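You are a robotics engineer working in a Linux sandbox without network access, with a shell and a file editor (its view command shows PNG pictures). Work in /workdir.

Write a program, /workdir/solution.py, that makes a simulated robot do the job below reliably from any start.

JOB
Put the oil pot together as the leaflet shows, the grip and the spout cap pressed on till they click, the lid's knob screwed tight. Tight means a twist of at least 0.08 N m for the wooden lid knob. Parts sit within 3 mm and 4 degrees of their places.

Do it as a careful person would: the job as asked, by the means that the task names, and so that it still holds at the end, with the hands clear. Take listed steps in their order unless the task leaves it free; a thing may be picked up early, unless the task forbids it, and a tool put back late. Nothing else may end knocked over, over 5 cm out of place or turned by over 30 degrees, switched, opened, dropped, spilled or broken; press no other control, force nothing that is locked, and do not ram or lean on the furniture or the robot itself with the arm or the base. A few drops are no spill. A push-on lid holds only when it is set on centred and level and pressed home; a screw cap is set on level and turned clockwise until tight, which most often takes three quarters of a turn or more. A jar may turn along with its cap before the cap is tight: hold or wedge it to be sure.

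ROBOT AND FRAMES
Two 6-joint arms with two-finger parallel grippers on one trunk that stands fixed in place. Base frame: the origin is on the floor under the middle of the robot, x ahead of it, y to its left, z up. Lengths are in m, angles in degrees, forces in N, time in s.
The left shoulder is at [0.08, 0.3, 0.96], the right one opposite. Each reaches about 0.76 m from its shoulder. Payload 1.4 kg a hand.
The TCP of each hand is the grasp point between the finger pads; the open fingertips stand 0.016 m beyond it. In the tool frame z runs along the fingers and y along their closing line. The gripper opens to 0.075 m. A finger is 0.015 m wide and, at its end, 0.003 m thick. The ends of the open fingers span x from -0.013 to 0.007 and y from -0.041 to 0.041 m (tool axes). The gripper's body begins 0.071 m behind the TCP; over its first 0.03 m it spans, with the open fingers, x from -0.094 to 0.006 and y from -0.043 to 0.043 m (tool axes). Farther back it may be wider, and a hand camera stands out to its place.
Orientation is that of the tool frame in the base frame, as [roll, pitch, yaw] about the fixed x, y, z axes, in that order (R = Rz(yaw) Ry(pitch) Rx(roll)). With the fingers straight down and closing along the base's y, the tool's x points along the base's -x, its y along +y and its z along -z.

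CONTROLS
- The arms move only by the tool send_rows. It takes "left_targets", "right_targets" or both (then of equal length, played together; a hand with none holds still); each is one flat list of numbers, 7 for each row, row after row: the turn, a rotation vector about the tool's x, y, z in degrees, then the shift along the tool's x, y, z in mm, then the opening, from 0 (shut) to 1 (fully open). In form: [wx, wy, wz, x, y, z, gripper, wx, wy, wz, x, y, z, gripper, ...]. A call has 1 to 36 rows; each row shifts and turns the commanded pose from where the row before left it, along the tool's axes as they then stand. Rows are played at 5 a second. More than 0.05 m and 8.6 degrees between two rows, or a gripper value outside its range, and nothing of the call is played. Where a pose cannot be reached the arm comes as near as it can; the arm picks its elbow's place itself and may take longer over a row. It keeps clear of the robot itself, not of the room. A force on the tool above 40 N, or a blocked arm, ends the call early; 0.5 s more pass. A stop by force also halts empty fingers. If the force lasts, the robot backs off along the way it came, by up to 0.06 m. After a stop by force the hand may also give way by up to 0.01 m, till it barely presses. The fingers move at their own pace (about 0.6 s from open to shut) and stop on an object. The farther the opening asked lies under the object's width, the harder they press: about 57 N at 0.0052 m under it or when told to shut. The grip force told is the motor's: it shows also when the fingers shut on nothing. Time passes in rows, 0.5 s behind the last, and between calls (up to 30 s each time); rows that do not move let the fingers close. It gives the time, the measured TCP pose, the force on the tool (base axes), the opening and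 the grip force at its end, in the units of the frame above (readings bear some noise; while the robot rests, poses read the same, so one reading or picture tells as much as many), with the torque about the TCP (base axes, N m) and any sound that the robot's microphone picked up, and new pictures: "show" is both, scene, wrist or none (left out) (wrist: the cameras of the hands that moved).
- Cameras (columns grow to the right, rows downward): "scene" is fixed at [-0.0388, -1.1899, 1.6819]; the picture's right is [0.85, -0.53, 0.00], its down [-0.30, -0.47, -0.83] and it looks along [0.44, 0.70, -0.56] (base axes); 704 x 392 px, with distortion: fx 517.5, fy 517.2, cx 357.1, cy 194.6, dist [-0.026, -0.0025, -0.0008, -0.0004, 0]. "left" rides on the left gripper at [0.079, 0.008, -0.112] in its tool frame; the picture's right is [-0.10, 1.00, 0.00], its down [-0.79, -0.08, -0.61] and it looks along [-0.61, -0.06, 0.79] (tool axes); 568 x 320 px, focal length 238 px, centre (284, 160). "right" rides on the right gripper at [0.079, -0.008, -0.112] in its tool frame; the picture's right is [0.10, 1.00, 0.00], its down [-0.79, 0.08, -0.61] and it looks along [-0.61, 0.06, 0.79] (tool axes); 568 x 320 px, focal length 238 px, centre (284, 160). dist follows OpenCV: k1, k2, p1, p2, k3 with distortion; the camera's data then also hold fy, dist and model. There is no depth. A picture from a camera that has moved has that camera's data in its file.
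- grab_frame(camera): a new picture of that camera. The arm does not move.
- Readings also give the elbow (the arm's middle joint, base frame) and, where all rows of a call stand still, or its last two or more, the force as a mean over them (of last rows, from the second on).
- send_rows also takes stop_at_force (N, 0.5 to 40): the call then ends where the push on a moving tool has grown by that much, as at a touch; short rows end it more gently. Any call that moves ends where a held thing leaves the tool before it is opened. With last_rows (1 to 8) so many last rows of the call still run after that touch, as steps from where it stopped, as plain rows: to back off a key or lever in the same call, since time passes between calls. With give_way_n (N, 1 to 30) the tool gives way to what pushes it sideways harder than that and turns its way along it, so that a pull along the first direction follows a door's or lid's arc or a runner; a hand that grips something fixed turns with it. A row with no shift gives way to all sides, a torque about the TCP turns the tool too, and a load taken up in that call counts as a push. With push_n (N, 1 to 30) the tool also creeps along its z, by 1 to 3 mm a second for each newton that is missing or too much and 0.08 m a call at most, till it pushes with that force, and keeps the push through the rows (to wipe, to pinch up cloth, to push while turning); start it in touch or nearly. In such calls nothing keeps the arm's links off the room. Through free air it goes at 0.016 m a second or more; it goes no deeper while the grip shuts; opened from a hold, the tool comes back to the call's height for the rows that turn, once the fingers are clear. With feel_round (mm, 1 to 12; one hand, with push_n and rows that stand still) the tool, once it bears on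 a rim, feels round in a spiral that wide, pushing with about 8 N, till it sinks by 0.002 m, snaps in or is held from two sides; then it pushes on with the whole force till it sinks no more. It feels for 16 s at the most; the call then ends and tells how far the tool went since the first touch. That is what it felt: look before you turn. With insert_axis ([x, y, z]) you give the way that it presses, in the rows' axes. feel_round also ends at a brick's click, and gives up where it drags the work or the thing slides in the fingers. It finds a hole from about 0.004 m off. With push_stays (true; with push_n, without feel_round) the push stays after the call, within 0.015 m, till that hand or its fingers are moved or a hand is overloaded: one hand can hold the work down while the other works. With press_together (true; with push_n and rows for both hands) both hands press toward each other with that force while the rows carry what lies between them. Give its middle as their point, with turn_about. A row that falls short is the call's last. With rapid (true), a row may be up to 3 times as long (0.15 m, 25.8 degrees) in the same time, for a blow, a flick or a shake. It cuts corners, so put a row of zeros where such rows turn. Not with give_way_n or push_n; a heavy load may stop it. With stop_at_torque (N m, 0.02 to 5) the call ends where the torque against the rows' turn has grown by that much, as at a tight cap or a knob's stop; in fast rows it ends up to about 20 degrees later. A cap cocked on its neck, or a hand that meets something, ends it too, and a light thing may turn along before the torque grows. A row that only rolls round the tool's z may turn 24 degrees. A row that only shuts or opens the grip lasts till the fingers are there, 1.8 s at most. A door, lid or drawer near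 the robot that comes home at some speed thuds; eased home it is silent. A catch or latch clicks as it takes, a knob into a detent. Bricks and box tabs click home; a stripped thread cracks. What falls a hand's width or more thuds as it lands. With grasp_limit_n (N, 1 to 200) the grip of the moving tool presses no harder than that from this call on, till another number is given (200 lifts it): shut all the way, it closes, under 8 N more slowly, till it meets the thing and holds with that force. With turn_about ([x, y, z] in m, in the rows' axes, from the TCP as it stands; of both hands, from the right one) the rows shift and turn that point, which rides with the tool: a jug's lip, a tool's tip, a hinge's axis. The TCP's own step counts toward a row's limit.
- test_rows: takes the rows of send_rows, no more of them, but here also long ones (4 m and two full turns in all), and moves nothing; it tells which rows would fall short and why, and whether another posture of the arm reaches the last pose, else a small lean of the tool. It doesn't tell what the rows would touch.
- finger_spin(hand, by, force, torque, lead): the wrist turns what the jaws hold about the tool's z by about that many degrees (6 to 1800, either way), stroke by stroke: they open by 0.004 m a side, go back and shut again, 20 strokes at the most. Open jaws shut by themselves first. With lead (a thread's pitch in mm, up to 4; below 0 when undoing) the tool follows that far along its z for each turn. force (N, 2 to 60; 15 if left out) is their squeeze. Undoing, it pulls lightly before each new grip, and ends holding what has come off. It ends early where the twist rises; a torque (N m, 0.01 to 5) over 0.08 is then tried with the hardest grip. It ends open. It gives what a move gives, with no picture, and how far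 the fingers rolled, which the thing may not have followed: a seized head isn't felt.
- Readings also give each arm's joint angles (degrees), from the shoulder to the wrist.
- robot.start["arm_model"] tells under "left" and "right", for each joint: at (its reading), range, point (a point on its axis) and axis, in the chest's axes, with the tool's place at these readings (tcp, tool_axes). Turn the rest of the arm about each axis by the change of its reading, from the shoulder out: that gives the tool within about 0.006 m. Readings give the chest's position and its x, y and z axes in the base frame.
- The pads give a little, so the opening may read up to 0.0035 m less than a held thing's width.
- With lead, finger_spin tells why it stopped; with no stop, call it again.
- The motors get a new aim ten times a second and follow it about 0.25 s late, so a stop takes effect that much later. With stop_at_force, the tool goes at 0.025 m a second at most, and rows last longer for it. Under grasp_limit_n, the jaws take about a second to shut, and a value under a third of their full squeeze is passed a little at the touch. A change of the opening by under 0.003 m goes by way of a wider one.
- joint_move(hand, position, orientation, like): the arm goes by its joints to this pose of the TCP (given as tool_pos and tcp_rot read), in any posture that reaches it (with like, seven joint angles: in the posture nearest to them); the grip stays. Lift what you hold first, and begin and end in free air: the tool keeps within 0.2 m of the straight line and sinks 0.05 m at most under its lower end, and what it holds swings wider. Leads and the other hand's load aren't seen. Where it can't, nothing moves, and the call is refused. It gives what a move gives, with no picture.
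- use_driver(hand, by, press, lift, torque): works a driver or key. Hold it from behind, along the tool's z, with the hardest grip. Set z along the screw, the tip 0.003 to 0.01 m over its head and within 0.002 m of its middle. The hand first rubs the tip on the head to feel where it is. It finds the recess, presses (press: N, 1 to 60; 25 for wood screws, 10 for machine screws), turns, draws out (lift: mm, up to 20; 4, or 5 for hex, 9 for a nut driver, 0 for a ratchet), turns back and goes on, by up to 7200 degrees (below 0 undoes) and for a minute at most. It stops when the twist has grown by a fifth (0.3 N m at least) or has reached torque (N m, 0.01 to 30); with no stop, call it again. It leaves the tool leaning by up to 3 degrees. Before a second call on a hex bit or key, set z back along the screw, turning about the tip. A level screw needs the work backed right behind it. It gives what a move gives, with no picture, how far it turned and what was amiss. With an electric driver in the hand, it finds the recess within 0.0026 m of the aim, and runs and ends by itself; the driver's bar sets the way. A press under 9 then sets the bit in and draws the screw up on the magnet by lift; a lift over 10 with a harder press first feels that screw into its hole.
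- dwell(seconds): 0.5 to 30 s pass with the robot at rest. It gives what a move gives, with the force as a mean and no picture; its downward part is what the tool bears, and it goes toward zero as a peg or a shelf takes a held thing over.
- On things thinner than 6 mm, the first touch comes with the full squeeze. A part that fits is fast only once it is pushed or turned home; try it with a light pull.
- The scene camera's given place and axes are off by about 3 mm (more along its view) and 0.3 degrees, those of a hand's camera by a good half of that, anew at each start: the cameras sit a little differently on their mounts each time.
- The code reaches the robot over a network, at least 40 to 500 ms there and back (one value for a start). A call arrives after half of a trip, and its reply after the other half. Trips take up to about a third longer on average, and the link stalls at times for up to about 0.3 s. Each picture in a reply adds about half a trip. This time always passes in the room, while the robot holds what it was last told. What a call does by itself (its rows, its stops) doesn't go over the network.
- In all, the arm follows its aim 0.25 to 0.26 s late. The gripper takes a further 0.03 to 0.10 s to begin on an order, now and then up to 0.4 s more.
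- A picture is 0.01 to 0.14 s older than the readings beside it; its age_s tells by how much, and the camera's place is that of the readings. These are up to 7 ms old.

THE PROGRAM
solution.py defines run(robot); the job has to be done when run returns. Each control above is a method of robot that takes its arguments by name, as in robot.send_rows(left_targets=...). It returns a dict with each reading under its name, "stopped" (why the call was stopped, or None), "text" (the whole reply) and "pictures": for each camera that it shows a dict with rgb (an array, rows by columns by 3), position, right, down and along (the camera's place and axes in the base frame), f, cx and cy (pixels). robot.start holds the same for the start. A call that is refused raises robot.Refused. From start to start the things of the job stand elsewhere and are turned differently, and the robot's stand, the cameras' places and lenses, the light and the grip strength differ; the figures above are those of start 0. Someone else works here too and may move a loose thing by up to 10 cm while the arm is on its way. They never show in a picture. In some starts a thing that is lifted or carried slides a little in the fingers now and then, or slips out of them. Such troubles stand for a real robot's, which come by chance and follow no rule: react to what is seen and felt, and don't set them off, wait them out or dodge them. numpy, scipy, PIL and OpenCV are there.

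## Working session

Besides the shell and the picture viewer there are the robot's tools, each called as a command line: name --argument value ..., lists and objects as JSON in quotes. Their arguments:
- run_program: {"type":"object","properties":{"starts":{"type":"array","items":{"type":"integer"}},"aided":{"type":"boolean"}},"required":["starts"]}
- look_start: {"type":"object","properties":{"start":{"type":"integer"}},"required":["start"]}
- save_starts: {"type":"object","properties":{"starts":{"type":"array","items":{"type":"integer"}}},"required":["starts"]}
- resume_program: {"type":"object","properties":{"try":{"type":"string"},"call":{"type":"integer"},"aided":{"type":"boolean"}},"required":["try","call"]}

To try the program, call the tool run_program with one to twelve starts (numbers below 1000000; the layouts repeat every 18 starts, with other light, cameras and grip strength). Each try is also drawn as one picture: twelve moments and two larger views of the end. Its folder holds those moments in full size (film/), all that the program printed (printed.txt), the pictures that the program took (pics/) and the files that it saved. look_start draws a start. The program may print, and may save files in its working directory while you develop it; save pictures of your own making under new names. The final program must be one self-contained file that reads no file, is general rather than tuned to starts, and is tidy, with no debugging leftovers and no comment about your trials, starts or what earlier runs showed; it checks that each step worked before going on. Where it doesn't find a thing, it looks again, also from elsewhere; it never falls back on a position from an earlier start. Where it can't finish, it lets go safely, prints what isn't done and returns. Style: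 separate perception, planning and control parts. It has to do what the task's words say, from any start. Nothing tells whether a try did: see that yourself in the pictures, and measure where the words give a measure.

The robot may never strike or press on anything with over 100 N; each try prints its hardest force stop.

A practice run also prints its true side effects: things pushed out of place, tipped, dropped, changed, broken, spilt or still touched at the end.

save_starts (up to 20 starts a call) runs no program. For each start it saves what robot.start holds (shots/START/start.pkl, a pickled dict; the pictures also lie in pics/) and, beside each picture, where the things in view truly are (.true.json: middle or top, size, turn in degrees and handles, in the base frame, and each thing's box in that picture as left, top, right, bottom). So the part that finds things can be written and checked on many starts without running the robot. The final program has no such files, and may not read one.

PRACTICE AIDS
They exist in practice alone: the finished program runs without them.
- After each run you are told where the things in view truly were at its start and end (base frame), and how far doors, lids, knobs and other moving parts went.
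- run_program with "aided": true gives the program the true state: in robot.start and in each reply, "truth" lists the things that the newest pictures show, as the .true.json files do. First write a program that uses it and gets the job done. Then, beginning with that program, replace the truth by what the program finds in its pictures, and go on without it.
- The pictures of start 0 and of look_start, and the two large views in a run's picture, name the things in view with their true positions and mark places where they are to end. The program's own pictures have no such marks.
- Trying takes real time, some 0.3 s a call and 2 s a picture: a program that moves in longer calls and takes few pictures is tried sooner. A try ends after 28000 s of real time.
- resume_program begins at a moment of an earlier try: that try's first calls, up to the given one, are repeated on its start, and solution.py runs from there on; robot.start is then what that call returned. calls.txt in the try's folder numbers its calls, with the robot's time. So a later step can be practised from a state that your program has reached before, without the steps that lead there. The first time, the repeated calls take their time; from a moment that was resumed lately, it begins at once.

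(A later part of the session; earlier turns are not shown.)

run_program --starts '[2,3,4,5,6,7,10,11,13,14,16,17]' --aided true

```text
start 2: the program ran to its end; ended at 864 s after 471 calls; force stops 0; side effects: none; picture: runs/018_start2/film.png
truly, at the start (base frame, m): oil pot middle [0.434, -0.001, 0.838], turned -19.0 degrees; filter cup middle [0.46, 0.195, 0.827], turned -90.0 degrees; charcoal cartridge middle [0.447, -0.331, 0.809], turned -90.0 degrees; mesh strainer middle [0.447, -0.205, 0.8], turned -90.0 degrees; oil pot lid middle [0.367, 0.41, 0.804], turned 23.0 degrees; wooden lid knob middle [0.33, -0.391, 0.801], turned 49.0 degrees; wooden grip middle [0.479, 0.332, 0.821], turned -121.0 degrees; spout cap middle [0.322, 0.182, 0.797], turned -132.0 degrees; chilli middle [0.595, -0.3, 0.813], turned -96.0 degrees; chilli middle [0.635, -0.3, 0.812], turned -82.0 degrees; garlic bulb middle [0.7, -0.25, 0.828], turned -90.0 degrees; wooden board middle [0.7, -0.295, 0.791], turned 0.0 degrees; green prep board middle [0.42, 0.0, 0.784], turned -90.0 degrees; oil pot leaflet middle [0.665, -0.005, 0.9], turned -90.0 degrees; ginger root middle [0.79, -0.295, 0.816], turned -70.0 degrees; white bowl with a dark rim middle [0.63, 0.25, 0.81], turned -90.0 degrees
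truly, at the end (base frame, m): oil pot middle [0.435, -0.001, 0.838], turned -20.0 degrees; filter cup middle [0.429, 0.002, 0.871], turned -80.0 degrees; mesh strainer middle [0.424, -0.011, 0.9], turned -19.0 degrees; oil pot lid middle [0.428, 0.003, 0.924], turned -103.0 degrees; wooden lid knob middle [0.428, 0.003, 0.945], turned 90.0 degrees; wooden grip middle [0.519, -0.032, 0.843], turned -136.0 degrees; spout cap middle [0.349, 0.03, 0.879], turned -158.0 degrees; chilli middle [0.595, -0.3, 0.813], turned -96.0 degrees; right knob of the stove middle [0.575, 0.6, 0.832], turned to 0.0 degrees (shut 0.0, open 160.0); chilli middle [0.635, -0.3, 0.812], turned -82.0 degrees; white bowl with a dark rim middle [0.63, 0.25, 0.81], turned -90.0 degrees; top drawer middle [0.521, 0.182, 0.672], slid to 0.0 (shut 0.0, open 0.475)
truly, parts that move: right knob of the stove turns from 0 (shut) to 160 (open) degrees: 0 at the start, 0 to 0 on the way, 0 at the end; top drawer slides from 0 (shut) to 475 (open) mm: 0 at the start, 0 to 0 on the way, 0 at the end; second drawer slides from 0 (shut) to 475 (open) mm: 0 at the start, 0 to 0 on the way, 0 at the end; third drawer slides from 0 (shut) to 475 (open) mm: 0 at the start, 0 to 0 on the way, 0 at the end; dry goods cupboard door turns from 0 (shut) to 108 (open) degrees: 0 at the start, 0 to 0 on the way, 0 at the end
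Done: find the parts.
Done: put the grip on.
Done: put the cap on.
Setback: the cup is not where it was.
Done: put the cup on.
Done: put the cartridge on.
Done: put the strainer on.
Done: put the lid on.
Done: put the knob on.
Done: screw the knob tight.
Done: set the strainer and the lid straight.
The oil pot is put together.

start 3: the program ran to its end; ended at 869 s after 487 calls; force stops 0; side effects: none; picture: runs/018_start3/film.png
truly, at the start (base frame, m): oil pot middle [0.516, 0.001, 0.838], turned 71.0 degrees; filter cup middle [0.539, 0.194, 0.827], turned 89.0 degrees; charcoal cartridge middle [0.373, -0.244, 0.809], turned -168.0 degrees; mesh strainer middle [0.498, -0.33, 0.8], turned 78.0 degrees; oil pot lid middle [0.409, 0.35, 0.805], turned -73.0 degrees; wooden lid knob middle [0.371, -0.17, 0.801], turned 95.0 degrees; wooden grip middle [0.367, -0.032, 0.821], turned 52.0 degrees; spout cap middle [0.399, 0.017, 0.797], turned 111.0 degrees; green prep board middle [0.47, 0.0, 0.784], turned -90.0 degrees; white bowl with a dark rim middle [0.68, 0.25, 0.81], turned -90.0 degrees
truly, at the end (base frame, m): oil pot middle [0.512, 0.004, 0.838], turned 78.0 degrees; filter cup middle [0.51, -0.001, 0.871], turned 80.0 degrees; mesh strainer middle [0.524, -0.003, 0.9], turned 81.0 degrees; oil pot lid middle [0.511, -0.002, 0.924], turned -133.0 degrees; wooden lid knob middle [0.511, -0.002, 0.945], turned 113.0 degrees; spout cap middle [0.493, -0.085, 0.879], turned 74.0 degrees; chilli middle [0.645, -0.3, 0.813], turned -96.0 degrees; right knob of the stove middle [0.625, 0.6, 0.832], turned to 0.0 degrees (shut 0.0, open 160.0); chilli middle [0.685, -0.3, 0.812], turned -82.0 degrees
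truly, parts that move: right knob of the stove turns from 0 (shut) to 160 (open) degrees: 0 at the start, 0 to 0 on the way, 0 at the end; top drawer slides from 0 (shut) to 475 (open) mm: 0 at the start, 0 to 0 on the way, 0 at the end; second drawer slides from 0 (shut) to 475 (open) mm: 0 at the start, 0 to 0 on the way, 0 at the end; dry goods cupboard door turns from 0 (shut) to 108 (open) degrees: 0 at the start, 0 to 0 on the way, 0 at the end
Done: find the parts.
Done: put the grip on.
Done: put the cap on.
Done: put the cup on.
Done: put the cartridge on.
Done: put the strainer on.
Done: put the lid on.
Done: put the knob on.
Done: screw the knob tight.
Done: set the strainer and the lid straight.
The oil pot is put together.

start 4: the program ran to its end; ended at 954 s after 523 calls; force stops 0; side effects: none; picture: runs/018_start4/film.png
truly, at the start (base frame, m): oil pot middle [0.462, -0.133, 0.838], turned 178.0 degrees; filter cup middle [0.504, 0.034, 0.827], turned -70.0 degrees; charcoal cartridge middle [0.505, -0.393, 0.809], turned -114.0 degrees; mesh strainer middle [0.497, -0.269, 0.8], turned -90.0 degrees; oil pot lid middle [0.453, 0.342, 0.805], turned -108.0 degrees; wooden lid knob middle [0.47, -0.458, 0.801], turned 145.0 degrees; wooden grip middle [0.368, 0.081, 0.821], turned 137.0 degrees; spout cap middle [0.396, 0.009, 0.797], turned -163.0 degrees; green prep board middle [0.47, -0.064, 0.784], turned -90.0 degrees; white bowl with a dark rim middle [0.68, 0.2, 0.81], turned -90.0 degrees
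truly, at the end (base frame, m): oil pot middle [0.465, -0.134, 0.838], turned 179.0 degrees; filter cup middle [0.474, -0.135, 0.871], turned -84.0 degrees; mesh strainer middle [0.473, -0.123, 0.9], turned -179.0 degrees; oil pot lid middle [0.472, -0.135, 0.924], turned 131.0 degrees; wooden lid knob middle [0.472, -0.135, 0.945], turned 157.0 degrees; wooden grip middle [0.375, -0.133, 0.843], turned 109.0 degrees; chilli middle [0.645, -0.35, 0.813], turned -96.0 degrees; right knob of the stove middle [0.625, 0.55, 0.832], turned to 0.0 degrees (shut 0.0, open 160.0); green prep board middle [0.471, -0.064, 0.784], turned -90.0 degrees; chilli middle [0.685, -0.35, 0.812], turned -82.0 degrees
truly, parts that move: right knob of the stove turns from 0 (shut) to 160 (open) degrees: 0 at the start, 0 to 0 on the way, 0 at the end; top drawer slides from 0 (shut) to 475 (open) mm: 0 at the start, 0 to 0 on the way, 0 at the end; second drawer slides from 0 (shut) to 475 (open) mm: 0 at the start, 0 to 0 on the way, 0 at the end; dry goods cupboard door turns from 0 (shut) to 108 (open) degrees: 0 at the start, 0 to 0 on the way, 0 at the end; third drawer slides from 0 (shut) to 475 (open) mm: 0 at the start, 0 to 0 on the way, 0 at the end
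Done: find the parts.
Done: put the grip on.
Done: put the cap on.
Done: put the cup on.
Done: put the cartridge on.
Done: put the strainer on.
Done: put the lid on.
Done: put the knob on.
Done: screw the knob tight.
Done: set the strainer and the lid straight.
The oil pot is put together.

start 5: the program did not end by itself; ended at 710 s after 318 calls; force stops 0; side effects: none; picture: runs/018_start5/film.png
truly, at the start (base frame, m): oil pot middle [0.446, -0.057, 0.838], turned -89.0 degrees; filter cup middle [0.453, 0.145, 0.827], turned -89.0 degrees; charcoal cartridge middle [0.322, -0.242, 0.809], turned 46.0 degrees; mesh strainer middle [0.446, -0.254, 0.8], turned -178.0 degrees; oil pot lid middle [0.36, 0.309, 0.805], turned 26.0 degrees; wooden lid knob middle [0.429, -0.385, 0.801], turned 19.0 degrees; wooden grip middle [0.312, -0.11, 0.821], turned -82.0 degrees; spout cap middle [0.344, 0.133, 0.797], turned -113.0 degrees; chilli middle [0.595, -0.35, 0.813], turned -96.0 degrees; chilli middle [0.635, -0.35, 0.812], turned -82.0 degrees; white bowl with a dark rim middle [0.63, 0.2, 0.81], turned -90.0 degrees; green prep board middle [0.416, -0.05, 0.784], turned -89.0 degrees; chip of garlic middle [0.661, 0.209, 0.795], turned -121.0 degrees; top drawer middle [0.521, 0.132, 0.672], slid to 0.0 (shut 0.0, open 0.475); right knob of the stove middle [0.575, 0.55, 0.832], turned to 0.0 degrees (shut 0.0, open 160.0); garlic bulb middle [0.7, -0.3, 0.828], turned -90.0 degrees
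truly, at the end (base frame, m): oil pot middle [0.446, -0.057, 0.838], turned -89.0 degrees; filter cup middle [0.445, -0.049, 0.871], turned -108.0 degrees; charcoal cartridge middle [0.445, -0.048, 0.857], turned 82.0 degrees; mesh strainer middle [0.446, -0.254, 0.8], turned -178.0 degrees; oil pot lid middle [0.36, 0.309, 0.805], turned 26.0 degrees; wooden lid knob middle [0.429, -0.385, 0.801], turned 19.0 degrees; wooden grip middle [0.447, -0.147, 0.843], turned -99.0 degrees; spout cap middle [0.445, 0.034, 0.879], turned -77.0 degrees; green prep board middle [0.416, -0.05, 0.784], turned -89.0 degrees; white bowl with a dark rim middle [0.63, 0.2, 0.81], turned -90.0 degrees; top drawer middle [0.521, 0.132, 0.672], slid to 0.0 (shut 0.0, open 0.475); right knob of the stove middle [0.575, 0.55, 0.832], turned to 0.0 degrees (shut 0.0, open 160.0); second drawer middle [0.521, 0.132, 0.553], slid to 0.0 (shut 0.0, open 0.475); oil pot leaflet middle [0.665, -0.055, 0.9], turned -90.0 degrees
truly, parts that move: top drawer slides from 0 (shut) to 475 (open) mm: 0 at the start, 0 to 0 on the way, 0 at the end; right knob of the stove turns from 0 (shut) to 160 (open) degrees: 0 at the start, 0 to 0 on the way, 0 at the end; second drawer slides from 0 (shut) to 475 (open) mm: 0 at the start, 0 to 0 on the way, 0 at the end; dry goods cupboard door turns from 0 (shut) to 108 (open) degrees: 0 at the start, 0 to 0 on the way, 0 at the end; third drawer slides from 0 (shut) to 475 (open) mm: 0 at the start, 0 to 0 on the way, 0 at the end
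Done: find the parts.
Done: put the grip on.
Done: put the cap on.
Setback: the cup is not where it was.
Done: put the cup on.
Done: put the cartridge on.
Setback: the strainer cannot be made out.
Setback: the strainer cannot be made out.
Setback: the strainer cannot be made out.
Setback: the strainer cannot be made out.
Setback: the strainer cannot be made out.
Setback: the strainer cannot be made out.

start 6: the program ran to its end; ended at 773 s after 479 calls; force stops 0; side effects: op cap is still touched; picture: runs/018_start6/film.png
truly, at the start (base frame, m): oil pot middle [0.531, -0.035, 0.838], turned 178.0 degrees; filter cup middle [0.56, 0.145, 0.827], turned -90.0 degrees; charcoal cartridge middle [0.427, -0.312, 0.809], turned -96.0 degrees; mesh strainer middle [0.552, -0.383, 0.8], turned -92.0 degrees; oil pot lid middle [0.508, 0.314, 0.805], turned -122.0 degrees; wooden lid knob middle [0.43, -0.409, 0.801], turned 34.0 degrees; wooden grip middle [0.451, 0.177, 0.821], turned -3.0 degrees; spout cap middle [0.428, -0.222, 0.797], turned 26.0 degrees; green prep board middle [0.52, -0.05, 0.784], turned -90.0 degrees; chilli middle [0.695, -0.35, 0.813], turned -96.0 degrees; chilli middle [0.735, -0.35, 0.812], turned -82.0 degrees; top drawer middle [0.621, 0.132, 0.672], slid to 0.0 (shut 0.0, open 0.475); white bowl with a dark rim middle [0.73, 0.2, 0.81], turned -90.0 degrees; right knob of the stove middle [0.675, 0.55, 0.832], turned to 0.0 degrees (shut 0.0, open 160.0); garlic bulb middle [0.8, -0.3, 0.828], turned -90.0 degrees; wooden board middle [0.8, -0.345, 0.791], turned 0.0 degrees
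truly, at the end (base frame, m): oil pot middle [0.535, -0.059, 0.838], turned -160.0 degrees; filter cup middle [0.56, 0.145, 0.827], turned -90.0 degrees; charcoal cartridge middle [0.427, -0.312, 0.809], turned -96.0 degrees; mesh strainer middle [0.552, -0.383, 0.8], turned -92.0 degrees; oil pot lid middle [0.508, 0.314, 0.805], turned -122.0 degrees; wooden grip middle [0.45, -0.091, 0.843], turned -33.0 degrees; spout cap middle [0.604, -0.085, 0.914], turned 107.0 degrees; green prep board middle [0.52, -0.05, 0.784], turned -90.0 degrees; oil pot leaflet middle [0.765, -0.055, 0.9], turned -90.0 degrees; chilli middle [0.695, -0.35, 0.813], turned -96.0 degrees; garlic bulb middle [0.8, -0.3, 0.828], turned -90.0 degrees; chilli middle [0.735, -0.35, 0.812], turned -82.0 degrees; top drawer middle [0.621, 0.132, 0.672], slid to 0.0 (shut 0.0, open 0.475); white bowl with a dark rim middle [0.73, 0.2, 0.81], turned -90.0 degrees; wooden board middle [0.8, -0.345, 0.791], turned 0.0 degrees; chip of garlic middle [0.755, 0.197, 0.793], turned -62.0 degrees
truly, parts that move: top drawer slides from 0 (shut) to 475 (open) mm: 0 at the start, 0 to 0 on the way, 0 at the end; right knob of the stove turns from 0 (shut) to 160 (open) degrees: 0 at the start, 0 to 0 on the way, 0 at the end; dry goods cupboard door turns from 0 (shut) to 108 (open) degrees: 0 at the start, 0 to 0 on the way, 0 at the end; second drawer slides from 0 (shut) to 475 (open) mm: 0 at the start, 0 to 0 on the way, 0 at the end; third drawer slides from 0 (shut) to 475 (open) mm: 0 at the start, 0 to 0 on the way, 0 at the end
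Done: find the parts.
Done: put the grip on.
Setback: stopped in row 4 (right hand): the arm was blocked (hand on something outside); the commanded pose is now the measured one.
Setback: the cap does not go on.
Setback: stopped in row 5 (right hand): the arm was blocked (hand on something outside); the commanded pose is now the measured one.
Setback: the cap did not click.
Setback: the cap did not click.
Setback: the cap did not click.
Setback: stopped in row 3 (right hand): the arm was blocked (hand on something outside); the commanded pose is now the measured one.
Setback: the cap did not click.
Setback: the cap did not click.
Setback: stopped in row 4 (right hand): the arm was blocked (hand on something outside); the commanded pose is now the measured one.
Setback: the cap did not click.
Setback: stopped in row 4 (right hand): the arm was blocked (hand on something outside); the commanded pose is now the measured one.
Setback: the cap did not click.
Setback: the right hand is at the end of its reach.
Setback: stopped in row 10 (right hand): the arm was blocked (hand on something outside); the commanded pose is now the measured one.
Setback: the cap did not click.
Setback: the cap cannot be put down as it is held.
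Setback: the cap cannot be put down as it is held.
Setback: the cap cannot be put down as it is held.
Setback: the cap cannot be put down as it is held.
Setback: the cap cannot be put down as it is held.
Setback: the cap cannot be put down as it is held.
Setback: the cap cannot be put down as it is held.
Setback: the cap cannot be put down as it is held.
Setback: the cap cannot be put down as it is held.
Setback: the cap cannot be put down as it is held.
Setback: the cap cannot be put down as it is held.
Setback: the cap cannot be put down as it is held.
Setback: the cap cannot be put down as it is held.
Setback: the cap cannot be put down as it is held.
Setback: the cap cannot be put down as it is held.
Setback: the cap cannot be put down as it is held.
Not done: put the cap on; put the cup on; put the cartridge on; put the strainer on; put the lid on; put the knob on; screw the knob tight; set the strainer and the lid straight; take the hands clear.

start 7: the program ran to its end; ended at 858 s after 459 calls; force stops 0; side effects: none; picture: runs/018_start7/film.png
truly, at the start (base frame, m): oil pot middle [0.5, 0.043, 0.838], turned -90.0 degrees; filter cup middle [0.53, 0.228, 0.827], turned 173.0 degrees; charcoal cartridge middle [0.501, -0.259, 0.809], turned 77.0 degrees; mesh strainer middle [0.497, -0.155, 0.8], turned -90.0 degrees; oil pot lid middle [0.42, 0.457, 0.805], turned 26.0 degrees; wooden lid knob middle [0.423, -0.316, 0.801], turned 170.0 degrees; wooden grip middle [0.396, -0.119, 0.821], turned -178.0 degrees; spout cap middle [0.384, -0.215, 0.797], turned 43.0 degrees; chilli middle [0.645, -0.25, 0.813], turned -96.0 degrees; chilli middle [0.685, -0.25, 0.812], turned -82.0 degrees; green prep board middle [0.47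, 0.05, 0.784], turned -90.0 degrees; wooden board middle [0.75, -0.245, 0.791], turned 0.0 degrees; garlic bulb middle [0.75, -0.2, 0.828], turned -90.0 degrees; dry goods cupboard door middle [0.369, -0.196, 0.448], turned to 0.0 degrees (shut 0.0, open 108.0); ginger root middle [0.84, -0.245, 0.816], turned -70.0 degrees
truly, at the end (base frame, m): oil pot middle [0.487, 0.04, 0.838], turned -99.0 degrees; filter cup middle [0.488, 0.047, 0.871], turned 134.0 degrees; mesh strainer middle [0.475, 0.05, 0.9], turned -97.0 degrees; oil pot lid middle [0.489, 0.048, 0.924], turned -99.0 degrees; wooden lid knob middle [0.489, 0.048, 0.945], turned -172.0 degrees; wooden grip middle [0.473, -0.049, 0.843], turned 162.0 degrees; spout cap middle [0.5, 0.13, 0.879], turned 84.0 degrees; chilli middle [0.645, -0.25, 0.813], turned -96.0 degrees; green prep board middle [0.47, 0.05, 0.784], turned -90.0 degrees; white bowl with a dark rim middle [0.68, 0.3, 0.81], turned -90.0 degrees
truly, parts that move: dry goods cupboard door turns from 0 (shut) to 108 (open) degrees: 0 at the start, 0 to 0 on the way, 0 at the end; right knob of the stove turns from 0 (shut) to 160 (open) degrees: 0 at the start, 0 to 0 on the way, 0 at the end; top drawer slides from 0 (shut) to 475 (open) mm: 0 at the start, 0 to 0 on the way, 0 at the end; second drawer slides from 0 (shut) to 475 (open) mm: 0 at the start, 0 to 0 on the way, 0 at the end
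Done: find the parts.
Done: put the grip on.
Done: put the cap on.
Done: put the cup on.
Done: put the cartridge on.
Done: put the strainer on.
Done: put the lid on.
Done: put the knob on.
Done: screw the knob tight.
Done: set the strainer and the lid straight.
The oil pot is put together.

start 10: the program ran to its end; ended at 1578 s after 680 calls; force stops 0; side effects: none; picture: runs/018_start10/film.png
truly, at the start (base frame, m): oil pot middle [0.578, -0.061, 0.838], turned 100.0 degrees; filter cup middle [0.541, 0.193, 0.827], turned -174.0 degrees; charcoal cartridge middle [0.437, -0.463, 0.806], turned 19.0 degrees; mesh strainer middle [0.562, -0.397, 0.8], turned 16.0 degrees; oil pot lid middle [0.52, 0.361, 0.804], turned 75.0 degrees; wooden lid knob middle [0.421, -0.215, 0.801], turned 102.0 degrees; wooden grip middle [0.543, -0.241, 0.821], turned -11.0 degrees; spout cap middle [0.391, -0.065, 0.791], turned 90.0 degrees
truly, at the end (base frame, m): oil pot middle [0.566, -0.057, 0.838], turned 112.0 degrees; filter cup middle [0.57, -0.063, 0.871], turned 141.0 degrees; mesh strainer middle [0.583, -0.058, 0.9], turned 106.0 degrees; oil pot lid middle [0.569, -0.063, 0.924], turned -1.0 degrees; wooden lid knob middle [0.569, -0.063, 0.945], turned 100.0 degrees; spout cap middle [0.601, -0.142, 0.879], turned -2.0 degrees
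truly, parts that move: right knob of the stove turns from 0 (shut) to 160 (open) degrees: 0 at the start, 0 to 0 on the way, 0 at the end; top drawer slides from 0 (shut) to 475 (open) mm: 0 at the start, 0 to 0 on the way, 0 at the end; dry goods cupboard door turns from 0 (shut) to 108 (open) degrees: 0 at the start, 0 to 0 on the way, 0 at the end; second drawer slides from 0 (shut) to 475 (open) mm: 0 at the start, 0 to 0 on the way, 0 at the end; third drawer slides from 0 (shut) to 475 (open) mm: 0 at the start, 0 to 0 on the way, 0 at the end; right pan cupboard door turns from 0 (shut) to 108 (open) degrees: 0 at the start, 0 to 0 on the way, 0 at the end
Done: find the parts.
Done: put the grip on.
Done: put the cap on.
Setback: stopped in row 13 (left hand): the held thing left the tool; the commanded pose is now the measured one.
Setback: the cup is not where it was.
Done: put the cup on.
Done: put the cartridge on.
Done: put the strainer on.
Done: put the lid on.
Done: put the knob on.
Done: screw the knob tight.
Setback: the top of the pot cannot be made out.
Not done: set the strainer and the lid straight.

start 11: the program ran to its end; ended at 980 s after 541 calls; force stops 0; side effects: none; picture: runs/018_start11/film.png
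truly, at the start (base frame, m): oil pot middle [0.55, -0.007, 0.838], turned -90.0 degrees; filter cup middle [0.559, 0.195, 0.827], turned -90.0 degrees; charcoal cartridge middle [0.429, -0.212, 0.809], turned 175.0 degrees; mesh strainer middle [0.549, -0.205, 0.8], turned -90.0 degrees; oil pot lid middle [0.465, 0.392, 0.805], turned -68.0 degrees; wooden lid knob middle [0.568, -0.422, 0.795], turned 153.0 degrees; wooden grip middle [0.436, 0.057, 0.821], turned 72.0 degrees; spout cap middle [0.396, -0.002, 0.789], turned -60.0 degrees; chilli middle [0.695, -0.3, 0.813], turned -96.0 degrees; green prep board middle [0.52, 0.0, 0.784], turned -90.0 degrees; chilli middle [0.735, -0.3, 0.812], turned -82.0 degrees; garlic bulb middle [0.8, -0.25, 0.828], turned -90.0 degrees; wooden board middle [0.8, -0.295, 0.791], turned 0.0 degrees; dry goods cupboard door middle [0.419, -0.246, 0.448], turned to 0.0 degrees (shut 0.0, open 108.0)
truly, at the end (base frame, m): oil pot middle [0.539, -0.02, 0.838], turned -103.0 degrees; filter cup middle [0.542, -0.012, 0.871], turned -90.0 degrees; mesh strainer middle [0.528, -0.01, 0.9], turned -103.0 degrees; oil pot lid middle [0.541, -0.012, 0.924], turned -132.0 degrees; wooden lid knob middle [0.541, -0.012, 0.945], turned -116.0 degrees; wooden grip middle [0.519, -0.108, 0.843], turned 46.0 degrees; spout cap middle [0.561, 0.068, 0.879], turned -49.0 degrees
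truly, parts that move: dry goods cupboard door turns from 0 (shut) to 108 (open) degrees: 0 at the start, 0 to 0 on the way, 0 at the end; right knob of the stove turns from 0 (shut) to 160 (open) degrees: 0 at the start, 0 to 0 on the way, 0 at the end; top drawer slides from 0 (shut) to 475 (open) mm: 0 at the start, 0 to 0 on the way, 0 at the end; second drawer slides from 0 (shut) to 475 (open) mm: 0 at the start, 0 to 0 on the way, 0 at the end; right pan cupboard door turns from 0 (shut) to 108 (open) degrees: 0 at the start, 0 to 0 on the way, 0 at the end
Done: find the parts.
Done: put the grip on.
Done: put the cap on.
Setback: the cup is not where it was.
Done: put the cup on.
Done: put the cartridge on.
Done: put the strainer on.
Done: put the lid on.
Done: put the knob on.
Done: screw the knob tight.
Done: set the strainer and the lid straight.
The oil pot is put together.

start 13: the program ran to its end; ended at 835 s after 475 calls; force stops 0; side effects: none; picture: runs/018_start13/film.png
truly, at the start (base frame, m): oil pot middle [0.55, -0.057, 0.838], turned -90.0 degrees; filter cup middle [0.548, 0.149, 0.827], turned 86.0 degrees; charcoal cartridge middle [0.56, -0.409, 0.809], turned -81.0 degrees; mesh strainer middle [0.547, -0.255, 0.8], turned -90.0 degrees; oil pot lid middle [0.442, 0.338, 0.805], turned 79.0 degrees; wooden lid knob middle [0.445, -0.271, 0.801], turned -107.0 degrees; wooden grip middle [0.442, -0.026, 0.821], turned -27.0 degrees; spout cap middle [0.447, 0.036, 0.797], turned -74.0 degrees
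truly, at the end (base frame, m): oil pot middle [0.536, -0.068, 0.838], turned -102.0 degrees; filter cup middle [0.538, -0.059, 0.871], turned 77.0 degrees; mesh strainer middle [0.525, -0.059, 0.9], turned -101.0 degrees; oil pot lid middle [0.538, -0.06, 0.924], turned 3.0 degrees; wooden lid knob middle [0.538, -0.06, 0.945], turned -105.0 degrees; wooden grip middle [0.517, -0.156, 0.843], turned -11.0 degrees; spout cap middle [0.554, 0.021, 0.879], turned -74.0 degrees; chilli middle [0.695, -0.35, 0.813], turned -96.0 degrees
truly, parts that move: right knob of the stove turns from 0 (shut) to 160 (open) degrees: 0 at the start, 0 to 0 on the way, 0 at the end; top drawer slides from 0 (shut) to 475 (open) mm: 0 at the start, 0 to 0 on the way, 0 at the end; second drawer slides from 0 (shut) to 475 (open) mm: 0 at the start, 0 to 0 on the way, 0 at the end; third drawer slides from 0 (shut) to 475 (open) mm: 0 at the start, 0 to 0 on the way, 0 at the end; dry goods cupboard door turns from 0 (shut) to 108 (open) degrees: 0 at the start, 0 to 0 on the way, 0 at the end; right pan cupboard door turns from 0 (shut) to 108 (open) degrees: 0 at the start, 0 to 0 on the way, 0 at the end
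Done: find the parts.
Done: put the grip on.
Done: put the cap on.
Done: put the cup on.
Done: put the cartridge on.
Done: put the strainer on.
Done: put the lid on.
Done: put the knob on.
Done: screw the knob tight.
Done: set the strainer and the lid straight.
The oil pot is put together.

start 14: the program ran to its end; ended at 1020 s after 549 calls; force stops 0; side effects: none; picture: runs/018_start14/film.png
truly, at the start (base frame, m): oil pot middle [0.503, 0.005, 0.838], turned -90.0 degrees; filter cup middle [0.512, 0.207, 0.827], turned -90.0 degrees; charcoal cartridge middle [0.395, -0.04, 0.809], turned 4.0 degrees; mesh strainer middle [0.498, -0.189, 0.8], turned 5.0 degrees; oil pot lid middle [0.471, 0.386, 0.805], turned 158.0 degrees; wooden lid knob middle [0.379, -0.19, 0.801], turned -168.0 degrees; wooden grip middle [0.422, 0.175, 0.821], turned -172.0 degrees; spout cap middle [0.398, -0.259, 0.797], turned 171.0 degrees; chilli middle [0.645, -0.3, 0.813], turned -96.0 degrees; chilli middle [0.685, -0.3, 0.812], turned -82.0 degrees; green prep board middle [0.473, 0.012, 0.784], turned -90.0 degrees; garlic bulb middle [0.75, -0.25, 0.828], turned -90.0 degrees; wooden board middle [0.75, -0.295, 0.791], turned 0.0 degrees; oil pot leaflet middle [0.715, -0.005, 0.9], turned -90.0 degrees; dry goods cupboard door middle [0.369, -0.246, 0.448], turned to 0.0 degrees (shut 0.0, open 108.0)
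truly, at the end (base frame, m): oil pot middle [0.49, 0.003, 0.838], turned -107.0 degrees; filter cup middle [0.493, 0.011, 0.871], turned -107.0 degrees; mesh strainer middle [0.479, 0.016, 0.9], turned -106.0 degrees; oil pot lid middle [0.492, 0.011, 0.924], turned 80.0 degrees; wooden lid knob middle [0.492, 0.011, 0.945], turned 168.0 degrees; wooden grip middle [0.463, -0.083, 0.843], turned 151.0 degrees; spout cap middle [0.517, 0.09, 0.879], turned -152.0 degrees; chilli middle [0.645, -0.3, 0.813], turned -96.0 degrees; right knob of the stove middle [0.625, 0.6, 0.832], turned to 0.0 degrees (shut 0.0, open 160.0); chilli middle [0.685, -0.3, 0.812], turned -82.0 degrees
truly, parts that move: dry goods cupboard door turns from 0 (shut) to 108 (open) degrees: 0 at the start, 0 to 0 on the way, 0 at the end; right knob of the stove turns from 0 (shut) to 160 (open) degrees: 0 at the start, 0 to 0 on the way, 0 at the end; top drawer slides from 0 (shut) to 475 (open) mm: 0 at the start, 0 to 0 on the way, 0 at the end; second drawer slides from 0 (shut) to 475 (open) mm: 0 at the start, 0 to 0 on the way, 0 at the end; third drawer slides from 0 (shut) to 475 (open) mm: 0 at the start, 0 to 0 on the way, 0 at the end
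Done: find the parts.
Done: put the grip on.
Setback: the cap does not go on.
Setback: the cap does not go on.
Done: put the cap on.
Done: put the cup on.
Done: put the cartridge on.
Done: put the strainer on.
Done: put the lid on.
Done: put the knob on.
Done: screw the knob tight.
Done: set the strainer and the lid straight.
The oil pot is put together.

start 16: the program ran to its end; ended at 1036 s after 505 calls; force stops 0; side effects: none; picture: runs/018_start16/film.png
truly, at the start (base frame, m): oil pot middle [0.541, 0.034, 0.838], turned -85.0 degrees; filter cup middle [0.397, 0.166, 0.827], turned -4.0 degrees; charcoal cartridge middle [0.368, -0.319, 0.809], turned 173.0 degrees; mesh strainer middle [0.498, -0.217, 0.8], turned -90.0 degrees; oil pot lid middle [0.427, 0.322, 0.805], turned -90.0 degrees; wooden lid knob middle [0.374, -0.24, 0.801], turned 79.0 degrees; wooden grip middle [0.522, 0.326, 0.821], turned 48.0 degrees; spout cap middle [0.374, -0.031, 0.797], turned 176.0 degrees; chilli middle [0.645, -0.3, 0.813], turned -96.0 degrees; chilli middle [0.685, -0.3, 0.812], turned -82.0 degrees; green prep board middle [0.47, -0.013, 0.784], turned -90.0 degrees; wooden board middle [0.75, -0.295, 0.791], turned 0.0 degrees; oil pot leaflet middle [0.715, -0.005, 0.9], turned -90.0 degrees; dry goods cupboard door middle [0.369, -0.246, 0.448], turned to 0.0 degrees (shut 0.0, open 108.0)
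truly, at the end (base frame, m): oil pot middle [0.538, 0.026, 0.838], turned -96.0 degrees; filter cup middle [0.54, 0.034, 0.871], turned -8.0 degrees; mesh strainer middle [0.525, 0.035, 0.9], turned -95.0 degrees; oil pot lid middle [0.537, 0.033, 0.924], turned -139.0 degrees; wooden lid knob middle [0.537, 0.033, 0.945], turned 85.0 degrees; wooden grip middle [0.529, -0.063, 0.843], turned 39.0 degrees; chilli middle [0.645, -0.3, 0.813], turned -96.0 degrees; right knob of the stove middle [0.625, 0.6, 0.832], turned to 0.0 degrees (shut 0.0, open 160.0); chilli middle [0.685, -0.3, 0.812], turned -82.0 degrees
truly, parts that move: dry goods cupboard door turns from 0 (shut) to 108 (open) degrees: 0 at the start, 0 to 0 on the way, 0 at the end; right knob of the stove turns from 0 (shut) to 160 (open) degrees: 0 at the start, 0 to 0 on the way, 0 at the end; top drawer slides from 0 (shut) to 475 (open) mm: 0 at the start, 0 to 0 on the way, 0 at the end; second drawer slides from 0 (shut) to 475 (open) mm: 0 at the start, 0 to 0 on the way, 0 at the end; third drawer slides from 0 (shut) to 475 (open) mm: 0 at the start, 0 to 0 on the way, 0 at the end
Done: find the parts.
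Done: put the grip on.
Done: put the cap on.
Done: put the cup on.
Done: put the cartridge on.
Done: put the strainer on.
Done: put the lid on.
Done: put the knob on.
Done: screw the knob tight.
Done: set the strainer and the lid straight.
The oil pot is put together.

start 17: the program ran to its end; ended at 866 s after 450 calls; force stops 0; side effects: none; picture: runs/018_start17/film.png
truly, at the start (base frame, m): oil pot middle [0.432, -0.102, 0.838], turned -3.0 degrees; filter cup middle [0.51, 0.095, 0.827], turned -90.0 degrees; charcoal cartridge middle [0.545, -0.515, 0.806], turned 34.0 degrees; mesh strainer middle [0.516, -0.276, 0.8], turned 16.0 degrees; oil pot lid middle [0.538, 0.252, 0.805], turned 173.0 degrees; wooden lid knob middle [0.395, -0.478, 0.801], turned 8.0 degrees; wooden grip middle [0.365, -0.255, 0.821], turned 113.0 degrees; spout cap middle [0.406, 0.085, 0.797], turned 121.0 degrees; green prep board middle [0.47, -0.1, 0.784], turned -90.0 degrees; right knob of the stove middle [0.625, 0.5, 0.832], turned to 0.0 degrees (shut 0.0, open 160.0); chilli middle [0.645, -0.4, 0.813], turned -96.0 degrees
truly, at the end (base frame, m): oil pot middle [0.433, -0.103, 0.838], turned -3.0 degrees; filter cup middle [0.424, -0.103, 0.871], turned -126.0 degrees; mesh strainer middle [0.425, -0.115, 0.9], turned -1.0 degrees; oil pot lid middle [0.426, -0.101, 0.924], turned 110.0 degrees; wooden lid knob middle [0.426, -0.101, 0.945], turned 56.0 degrees; wooden grip middle [0.523, -0.107, 0.843], turned 101.0 degrees; right knob of the stove middle [0.625, 0.5, 0.832], turned to 0.0 degrees (shut 0.0, open 160.0); green prep board middle [0.47, -0.1, 0.784], turned -90.0 degrees; chilli middle [0.645, -0.4, 0.813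], turned -96.0 degrees; chilli middle [0.685, -0.4, 0.812], turned -82.0 degrees
truly, parts that move: right knob of the stove turns from 0 (shut) to 160 (open) degrees: 0 at the start, 0 to 0 on the way, 0 at the end; top drawer slides from 0 (shut) to 475 (open) mm: 0 at the start, 0 to 0 on the way, 0 at the end; dry goods cupboard door turns from 0 (shut) to 108 (open) degrees: 0 at the start, 0 to 0 on the way, 0 at the end; second drawer slides from 0 (shut) to 475 (open) mm: 0 at the start, 0 to 0 on the way, 0 at the end; third drawer slides from 0 (shut) to 475 (open) mm: 0 at the start, 0 to 0 on the way, 0 at the end
Done: find the parts.
Done: put the grip on.
Done: put the cap on.
Done: put the cup on.
Done: put the cartridge on.
Done: put the strainer on.
Setback: the lid is not where it was.
Done: put the lid on.
Done: put the knob on.
Done: screw the knob tight.
Done: set the strainer and the lid straight.
The oil pot is put together.
```

```bash
cd /workdir; ls runs/018_start5 | head -30 | tr '\n' ' '; tail -5 runs/018_start5/printed.txt | cut -c1-300; tail -3 runs/018_start5/calls.txt | cut -c1-200; grep -v -E "TEXT|travel|settle|fingers" runs/018_start5/trace.txt | sed -n '/step 5/,$p' | cut -c1-190 | head -50; tail -3 runs/018_start5/trace.txt | cut -c1-200; for s in 2 3 4 10 14; do tail -1 runs/018_start$s/trace.txt | cut -c1-100; done
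```

```text
calls.txt ck_148.pkl ck_17.pkl ck_186.pkl ck_207.pkl ck_226.pkl ck_245.pkl ck_262.pkl ck_282.pkl ck_302.pkl ck_54.pkl ck_96.pkl ck_99.pkl film film.png pics printed.txt solution.py trace.txt Setback: the strainer cannot be made out.
Setback: the strainer cannot be made out.
Setback: the strainer cannot be made out.
Setback: the strainer cannot be made out.
Setback: the strainer cannot be made out.
316 700.8 s send_rows
317 708.7 s send_rows
318 709.5 s send_rows
[186 322s 499r] CHECKPOINT step 5
[186 322s 499r] SEEK strainer
[189 333s 510r]   search 48 strainer False [(0.5, [344.0, 312.0], 0)] err[-96.4 549.1   7.2] tilt 7.1/0 yaw 178.4
[189 333s 510r] look 48 left pot+.62/30/.8/.2/4 cup+1.00/26/.0/.0/10 stra-.56/37/1.0/1.0/126 cap+.80/16/1.0/1.0/1
[189 333s 511r]   search 48 strainer False [(0.5, [342.0, 313.0], 0)] err[-96.4 549.1   7.2] tilt 7.1/0 yaw 178.4
[191 338s 518r] look 49 left stra-.36/24/1.0/1.0/-1
[191 338s 518r]   search 49 strainer False [] err[-96.4 549.1   7.2] tilt 7.1/0 yaw 178.4
[193 346s 527r]   search 50 strainer True [(0.89, [353.0, 327.0], 0)] err[-99.  577.2   1.3] tilt 7.8/0 yaw 178.0
[193 346s 527r] look 50 left stra-.95/53/.9/1.0/192 cap?1.00/11/1.0/.7/-1 stra+.94/51/.9/1.0/2
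[193 346s 527r] found strainer err[-99.  577.2   1.3] tilt 7.8/0 yaw 178.0
[193 346s 528r]   turn strainer False 1 [-0.7  2. ] err[-99.  577.2   1.3] tilt 7.8/0 yaw 178.0
[195 351s 534r]   search 51 strainer False [(0.52, [344.0, 316.0], 0)] err[-99.  577.2   1.3] tilt 7.8/0 yaw 178.0
[195 351s 534r] look 51 left stra-.11/6/1.0/1.0/-1
[195 351s 535r]   turn strainer False 2 [-0.9  2. ] err[-99.  577.2   1.3] tilt 7.8/0 yaw 178.0
[197 357s 541r] look 52 left 
[197 357s 542r]   turn strainer False 3 [-2.9  2. ] err[-99.  577.2   1.3] tilt 7.8/0 yaw 178.0
[199 364s 550r] look 53 left pot+.82/14/1.0/.3/3 cup?.27/4/1.0/.1/-1 stra+.96/67/.9/1.0/70 cap?.53/10/1.0/1.0/-1
[199 364s 551r]   turn strainer False 4 [-5.4  2. ] err[-99.  578.2  -3. ] tilt 7.6/0 yaw 178.0
[203 380s 567r] look 54 right 
[203 380s 568r]   turn strainer False 5 [-7.8  2. ] err[-99.  578.2  -3. ] tilt 7.6/0 yaw 178.0
[205 384s 574r] look 55 right 
[205 384s 576r]   turn strainer False 6 [-13.   2.] err[-99.  578.2  -3. ] tilt 7.6/0 yaw 178.0
[207 390s 582r] look 56 right 
[207 390s 584r]   turn strainer False 7 [-16.3   2. ] err[-99.  578.2  -3. ] tilt 7.6/0 yaw 178.0
[207 390s 584r] SETBACK <run_path>.Setback: the strainer cannot be made out
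[207 390s 584r]   backoff left [287.  382.1 996.5]
[207 390s 584r]   backoff right [308.8 244.9 864.6]
[207 390s 584r] CHECKPOINT rec
[207 390s 584r] SEEK strainer
[210 402s 597r] look 57 scene pot+.56/52/1.0/.3/1 cup+.91/74/1.0/.7/2 cart+.74/32/.9/.8/2 grip+1.00/37/.8/1.0/0 knob+.96/24/.9/1.0/0 cap+1.00/16/.9/1.0/0
[210 402s 597r]   search 57 strainer False [] 
[212 406s 600r] look 58 left 
[212 406s 600r]   search 58 strainer True [(0.72, [352.0, 313.0], 0)] err[-97.1 555.7   2.3] tilt 4.1/0 yaw 178.0
[212 406s 600r] found strainer err[-97.1 555.7   2.3] tilt 4.1/0 yaw 178.0
[212 406s 601r]   turn strainer False 1 [0.1 2. ] err[-97.1 555.7   2.3] tilt 4.1/0 yaw 178.0
[214 410s 606r] look 59 left stra+.77/30/.9/1.0/1 pot+1.00/28/.0/.0/0 stra+.62/43/.9/1.0/18
[214 410s 606r]   turn strainer False 2 [0.3 2. ] err[-97.5 553.   -4.9] tilt 4.3/0 yaw 177.9
[216 415s 612r] look 60 left stra-.19/8/.9/1.0/-1
[216 415s 613r]   turn strainer False 3 [-0.5  2. ] err[-97.5 553.   -4.9] tilt 4.3/0 yaw 177.9
[218 423s 622r]   search 61 strainer True [(0.92, [344.0, 328.0], 0)] err[-100.3  575.8   -2.5] tilt 12.2/0 yaw 178.0
[218 423s 622r] look 61 left pot+.73/16/.9/.4/1 stra-.91/64/.9/1.0/86 stra+.96/64/.9/.7/6
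[218 423s 622r]   turn strainer False 1 [0.2 2. ] err[-100.3  575.8   -2.5] tilt 12.2/0 yaw 178.0
[222 437s 637r] look 62 right 
[222 437s 637r]   turn strainer False 2 [-1.6  2. ] err[-100.3  575.8   -2.5] tilt 12.2/0 yaw 178.0
[224 441s 642r] look 63 right 
[224 441s 643r]   turn strainer False 3 [-1.3  2. ] err[-100.3  575.8   -2.5] tilt 12.2/0 yaw 178.0
[226 445s 648r] look 64 right 
[226 445s 649r]   turn strainer False 4 [-2.1  2. ] err[-100.3  575.8   -2.5] tilt 12.2/0 yaw 178.0
[226 445s 649r] SETBACK <run_path>.Setback: the strainer cannot be made out
[226 445s 649r]   backoff left [285.5 381.2 997.2]
[315 696s 950r]   turn strainer False 4 [-3.2  2. ] err[-86.1 551.2 -13.4] tilt 4.2/0 yaw 178.0
[316 701s 955r]   travel left [285.6 382.1 999.1] q [-19.  -7. 106.  70.  91.  -0.] err [-0.4  1.2  3.8  0.5 -0.1  0.4]
[317 709s 961r]   travel right [341.3 227.1 902.8] q [ 59.  55.  43.  47.  76. -15.] err [-0.1  4.7 -2.8 -0.1 -0.3  0.4]
[471 864s 1430r] REL -1079 lidyaw -103.0 knobz 0.025 t0
[487 868s 1498r] REL -1080 lidyaw -133.0 knobz 0.025 t0
[523 954s 1571r] REL -1080 lidyaw 131.0 knobz 0.025 t0
[680 1577s 2237r] REL -1079 lidyaw -1.0 knobz 0.025 t0
[549 1020s 1767r] REL -1080 lidyaw 80.0 knobz 0.025 t0
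```

```bash
cd /workdir && free -m; cat /sys/fs/cgroup/memory.max /sys/fs/cgroup/memory.events /sys/fs/cgroup/memory.peak 2>/dev/null; dmesg 2>/dev/null | tail -5; df -h /workdir | tail -1; du -sh runs; grep -E "^\[1?[0-9] " runs/018_start5/trace.txt | grep -v -E "TEXT|travel|settle|fingers" | cut -c1-210
```

```text
               total        used        free      shared  buff/cache   available
Mem:            3984         346        3450          13         417        3638
Swap:              0           0           0
/dev/vda        252G  3.7G   78G   5% /
2.0G	runs
[17 42s 48r] look 0 scene 
[17 42s 48r]   search 0 pot True [(0.83, [450.0, -46.0], 0)] err[ 8.2  8.7 -0. ] tilt 0.0/0 yaw 89.0
[17 42s 48r]   search 0 cup True [(0.77, [458.0, 148.0], 0), (0.25, [485.0, 158.0], 0)] err[1.7 3.3 0. ] tilt 0.0/0
[17 42s 50r]   search 0 cartridge True [(0.96, [323.0, -240.0], 0), (0.92, [315.0, -240.0], 13)] err[-0.   0.1 -0. ] tilt 0.0/0
[17 42s 51r]   search 0 grip True [(0.77, [316.0, -111.0], 0)] err[0.5 1.3 0. ] tilt 0.0/0
[17 42s 51r]   search 0 knob True [(0.91, [430.0, -389.0], 0)] err[ 1.3 -1.5  0. ] tilt 0.0/0
[17 42s 51r]   search 0 cap True [(0.85, [345.0, 136.0], 0)] err[-0.1  3.7 -0. ] tilt 0.0/0
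[17 42s 51r] look 1 left pot+.91/107/.9/1.0/1 cup+.79/54/.9/1.0/0 cart+.97/67/1.0/1.0/0 grip+.79/30/1.0/1.0/0 knob+.96/24/.9/1.0/0 cap+.89/17/.9/1.0/0 cup+.94/116/1.0/1.0/2 cap+1.00/16/1.0/.1/2
[17 42s 53r]   search 1 lid False [(0.52, [359.0, 311.0], 0), (0.47, [355.0, 313.0], 9)] 
[17 42s 53r] look 2 left pot+.87/129/1.0/1.0/10 cup+.93/81/1.0/.6/3 grip+.93/37/1.0/.7/2 cap+.87/26/1.0/1.0/1
[17 42s 54r]   search 2 strainer True [(0.6, [351.0, 307.0], 0)] err[-97.7 548.7   5.3] tilt 5.9/0 yaw 178.0
[17 42s 58r] look 3 left stra+.59/32/1.0/1.0/2 pot+.82/120/1.0/1.0/1 cup+.80/61/1.0/.9/3 cart+.80/20/.9/.4/1 stra?.88/22/.0/.0/76 grip+.92/22/.9/.5/0 cap+.94/31/1.0/1.0/0
[17 42s 62r] look 4 right pot+.53/24/.0/.0/0 cart+.82/49/1.0/.3/1 knob+1.00/37/.9/1.0/1
[17 42s 66r] look 5 right pot+.90/100/1.0/.8/1 cup+.90/112/1.0/1.0/4 cart+.99/67/1.0/.8/2 grip+1.00/73/1.0/1.0/0 knob+1.00/41/.9/1.0/1 cap+1.00/22/1.0/.9/0
[17 42s 71r] look 6 right pot+.88/124/.8/.8/6 cup+.82/53/1.0/.7/2 grip+1.00/72/1.0/1.0/3 cap+1.00/13/.9/.4/0
[17 42s 75r] look 0 scene pot+.92/108/.9/1.0/1 cup+.79/54/.9/1.0/0 cart+.99/67/1.0/1.0/0 stra+.73/19/1.0/1.0/16 grip+.79/30/1.0/1.0/0 knob+.96/24/.9/1.0/0 cap+.89/17/.9/1.0/1
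[17 42s 79r]   turn pot True 5 [146.5   2. ] err[-0.6 -1.5  0. ] tilt 0.1/0 yaw -1.0
[17 42s 79r]   lie cup True 6 [231.   0.] err[ 0.7 -0.  -0. ] tilt 0.2/0
[17 42s 80r]   lie cartridge True 3 [138.   0.] err[-1.6 -0.5  0. ] tilt 0.0/0
[17 42s 80r]   lie grip True 5 [158.   0.] err[-0.2 -0.7 -0. ] tilt 0.3/0
[17 42s 80r]   lie knob False 0 None err[-1.1 -2.6 -0. ] tilt 0.0/0
[17 42s 80r]   lie cap False 0 None err[ 0.4 -0.1  0. ] tilt 0.0/0
[17 42s 80r]   turn strainer False 4 [0.6 2. ] err[-96.7 549.1   7.3] tilt 7.3/0 yaw 178.4
[17 42s 80r] pot err[-0.4 -1.5  0.1] tilt 0.2/0 yaw -1.0
[17 42s 80r] cup err[ 0.7 -0.2 -0. ] tilt 0.2/0
[17 42s 80r] cartridge err[-1.5 -0.6  0. ] tilt 0.0/0
[17 42s 80r] strainer err[-96.7 549.1   7.3] tilt 7.3/0 yaw 178.4
[17 42s 80r] grip err[-0.2 -0.7 -0. ] tilt 0.3/0
[17 42s 80r] knob err[-1.1 -2.6 -0. ] tilt 0.0/0
[17 42s 80r] cap err[ 0.4 -0.1  0. ] tilt 0.0/0
[17 42s 80r] lid 
[17 42s 80r] CHECKPOINT step 1
[19 67s 103r] look 7 right pot+.78/145/.9/.7/1 cup?.35/6/.0/.0/-1 grip+1.00/94/.9/1.0/1 cap+1.00/27/.9/1.0/0
```

```bash
cd /workdir && ls runs/018_start5/pics | tr '\n' ' ' | cut -c1-1500; cat mont.py
```

```text
000_left.json 000_left.png 000_right.json 000_right.png 000_scene.json 000_scene.png 004_scene.json 004_scene.png 006_left.json 006_left.png 009_left.json 009_left.png 011_left.json 011_left.png 016_right.json 016_right.png 019_right.json 019_right.png 021_right.json 021_right.png 027_right.json 027_right.png 029_right.json 029_right.png 039_right.json 039_right.png 041_right.json 041_right.png 045_left.json 045_left.png 048_right.json 048_right.png 049_left.json 049_left.png 068_right.json 068_right.png 069_left.json 069_left.png 073_left.json 073_left.png 076_left.json 076_left.png 078_left.json 078_left.png 088_left.json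 088_left.png 090_left.json 090_left.png 093_right.json 093_right.png 098_left.json 098_left.png 099_right.json 099_right.png 117_left.json 117_left.png 118_right.json 118_right.png 122_left.json 122_left.png 124_left.json 124_left.png 127_left.json 127_left.png 129_left.json 129_left.png 132_left.json 132_left.png 134_left.json 134_left.png 143_left.json 143_left.png 145_left.json 145_left.png 148_right.json 148_right.png 152_left.json 152_left.png 153_right.json 153_right.png 175_left.json 175_left.png 176_right.json 176_right.png 180_right.json 180_right.png 182_right.json 182_right.png 191_right.json 191_right.png 193_right.json 193_right.png 195_left.json 195_left.png 197_right.json 197_right.png 198_left.json 198_left.png 216_right.json 216_right.png 218_left.json 218_left.png 221_left.json 221_left.png 224_left.json 224_left.png 226_left.json 226_lef
#!/usr/bin/env python3
"""mont.py out cols scale [rot] files..."""
import sys
from PIL import Image, ImageDraw
out,cols,scale=sys.argv[1],int(sys.argv[2]),float(sys.argv[3])
fs=sys.argv[4:]; rot=False; crop=None
if fs[0]=='rot': rot=True; fs=fs[1:]
if fs[0].startswith('crop='): crop=[int(v) for v in fs[0][5:].split(',')]; fs=fs[1:]
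ims=[]
for f in fs:
    im=Image.open(f).convert('RGB')
    if crop: im=im.crop(crop)
    if rot: im=im.rotate(180)
    im=im.resize((int(im.width*scale),int(im.height*scale)),Image.LANCZOS)
    ImageDraw.Draw(im).text((3,3),'/'.join(f.split('/')[-3:]),fill=(255,255,0)); ims.append(im)
w=max(i.width for i in ims);h=max(i.height for i in ims)
W=Image.new('RGB',(w*cols,h*((len(ims)+cols-1)//cols)))
for i,im in enumerate(ims): W.paste(im,((i%cols)*w,(i//cols)*h))
W.save(out)
```

```bash
cd /workdir && P=runs/018_start5/pics; python mont.py pics/m.png 2 1.4 $P/006_left.png $P/009_left.png $P/221_left.png $P/226_left.png
```

```text
(no output)
```

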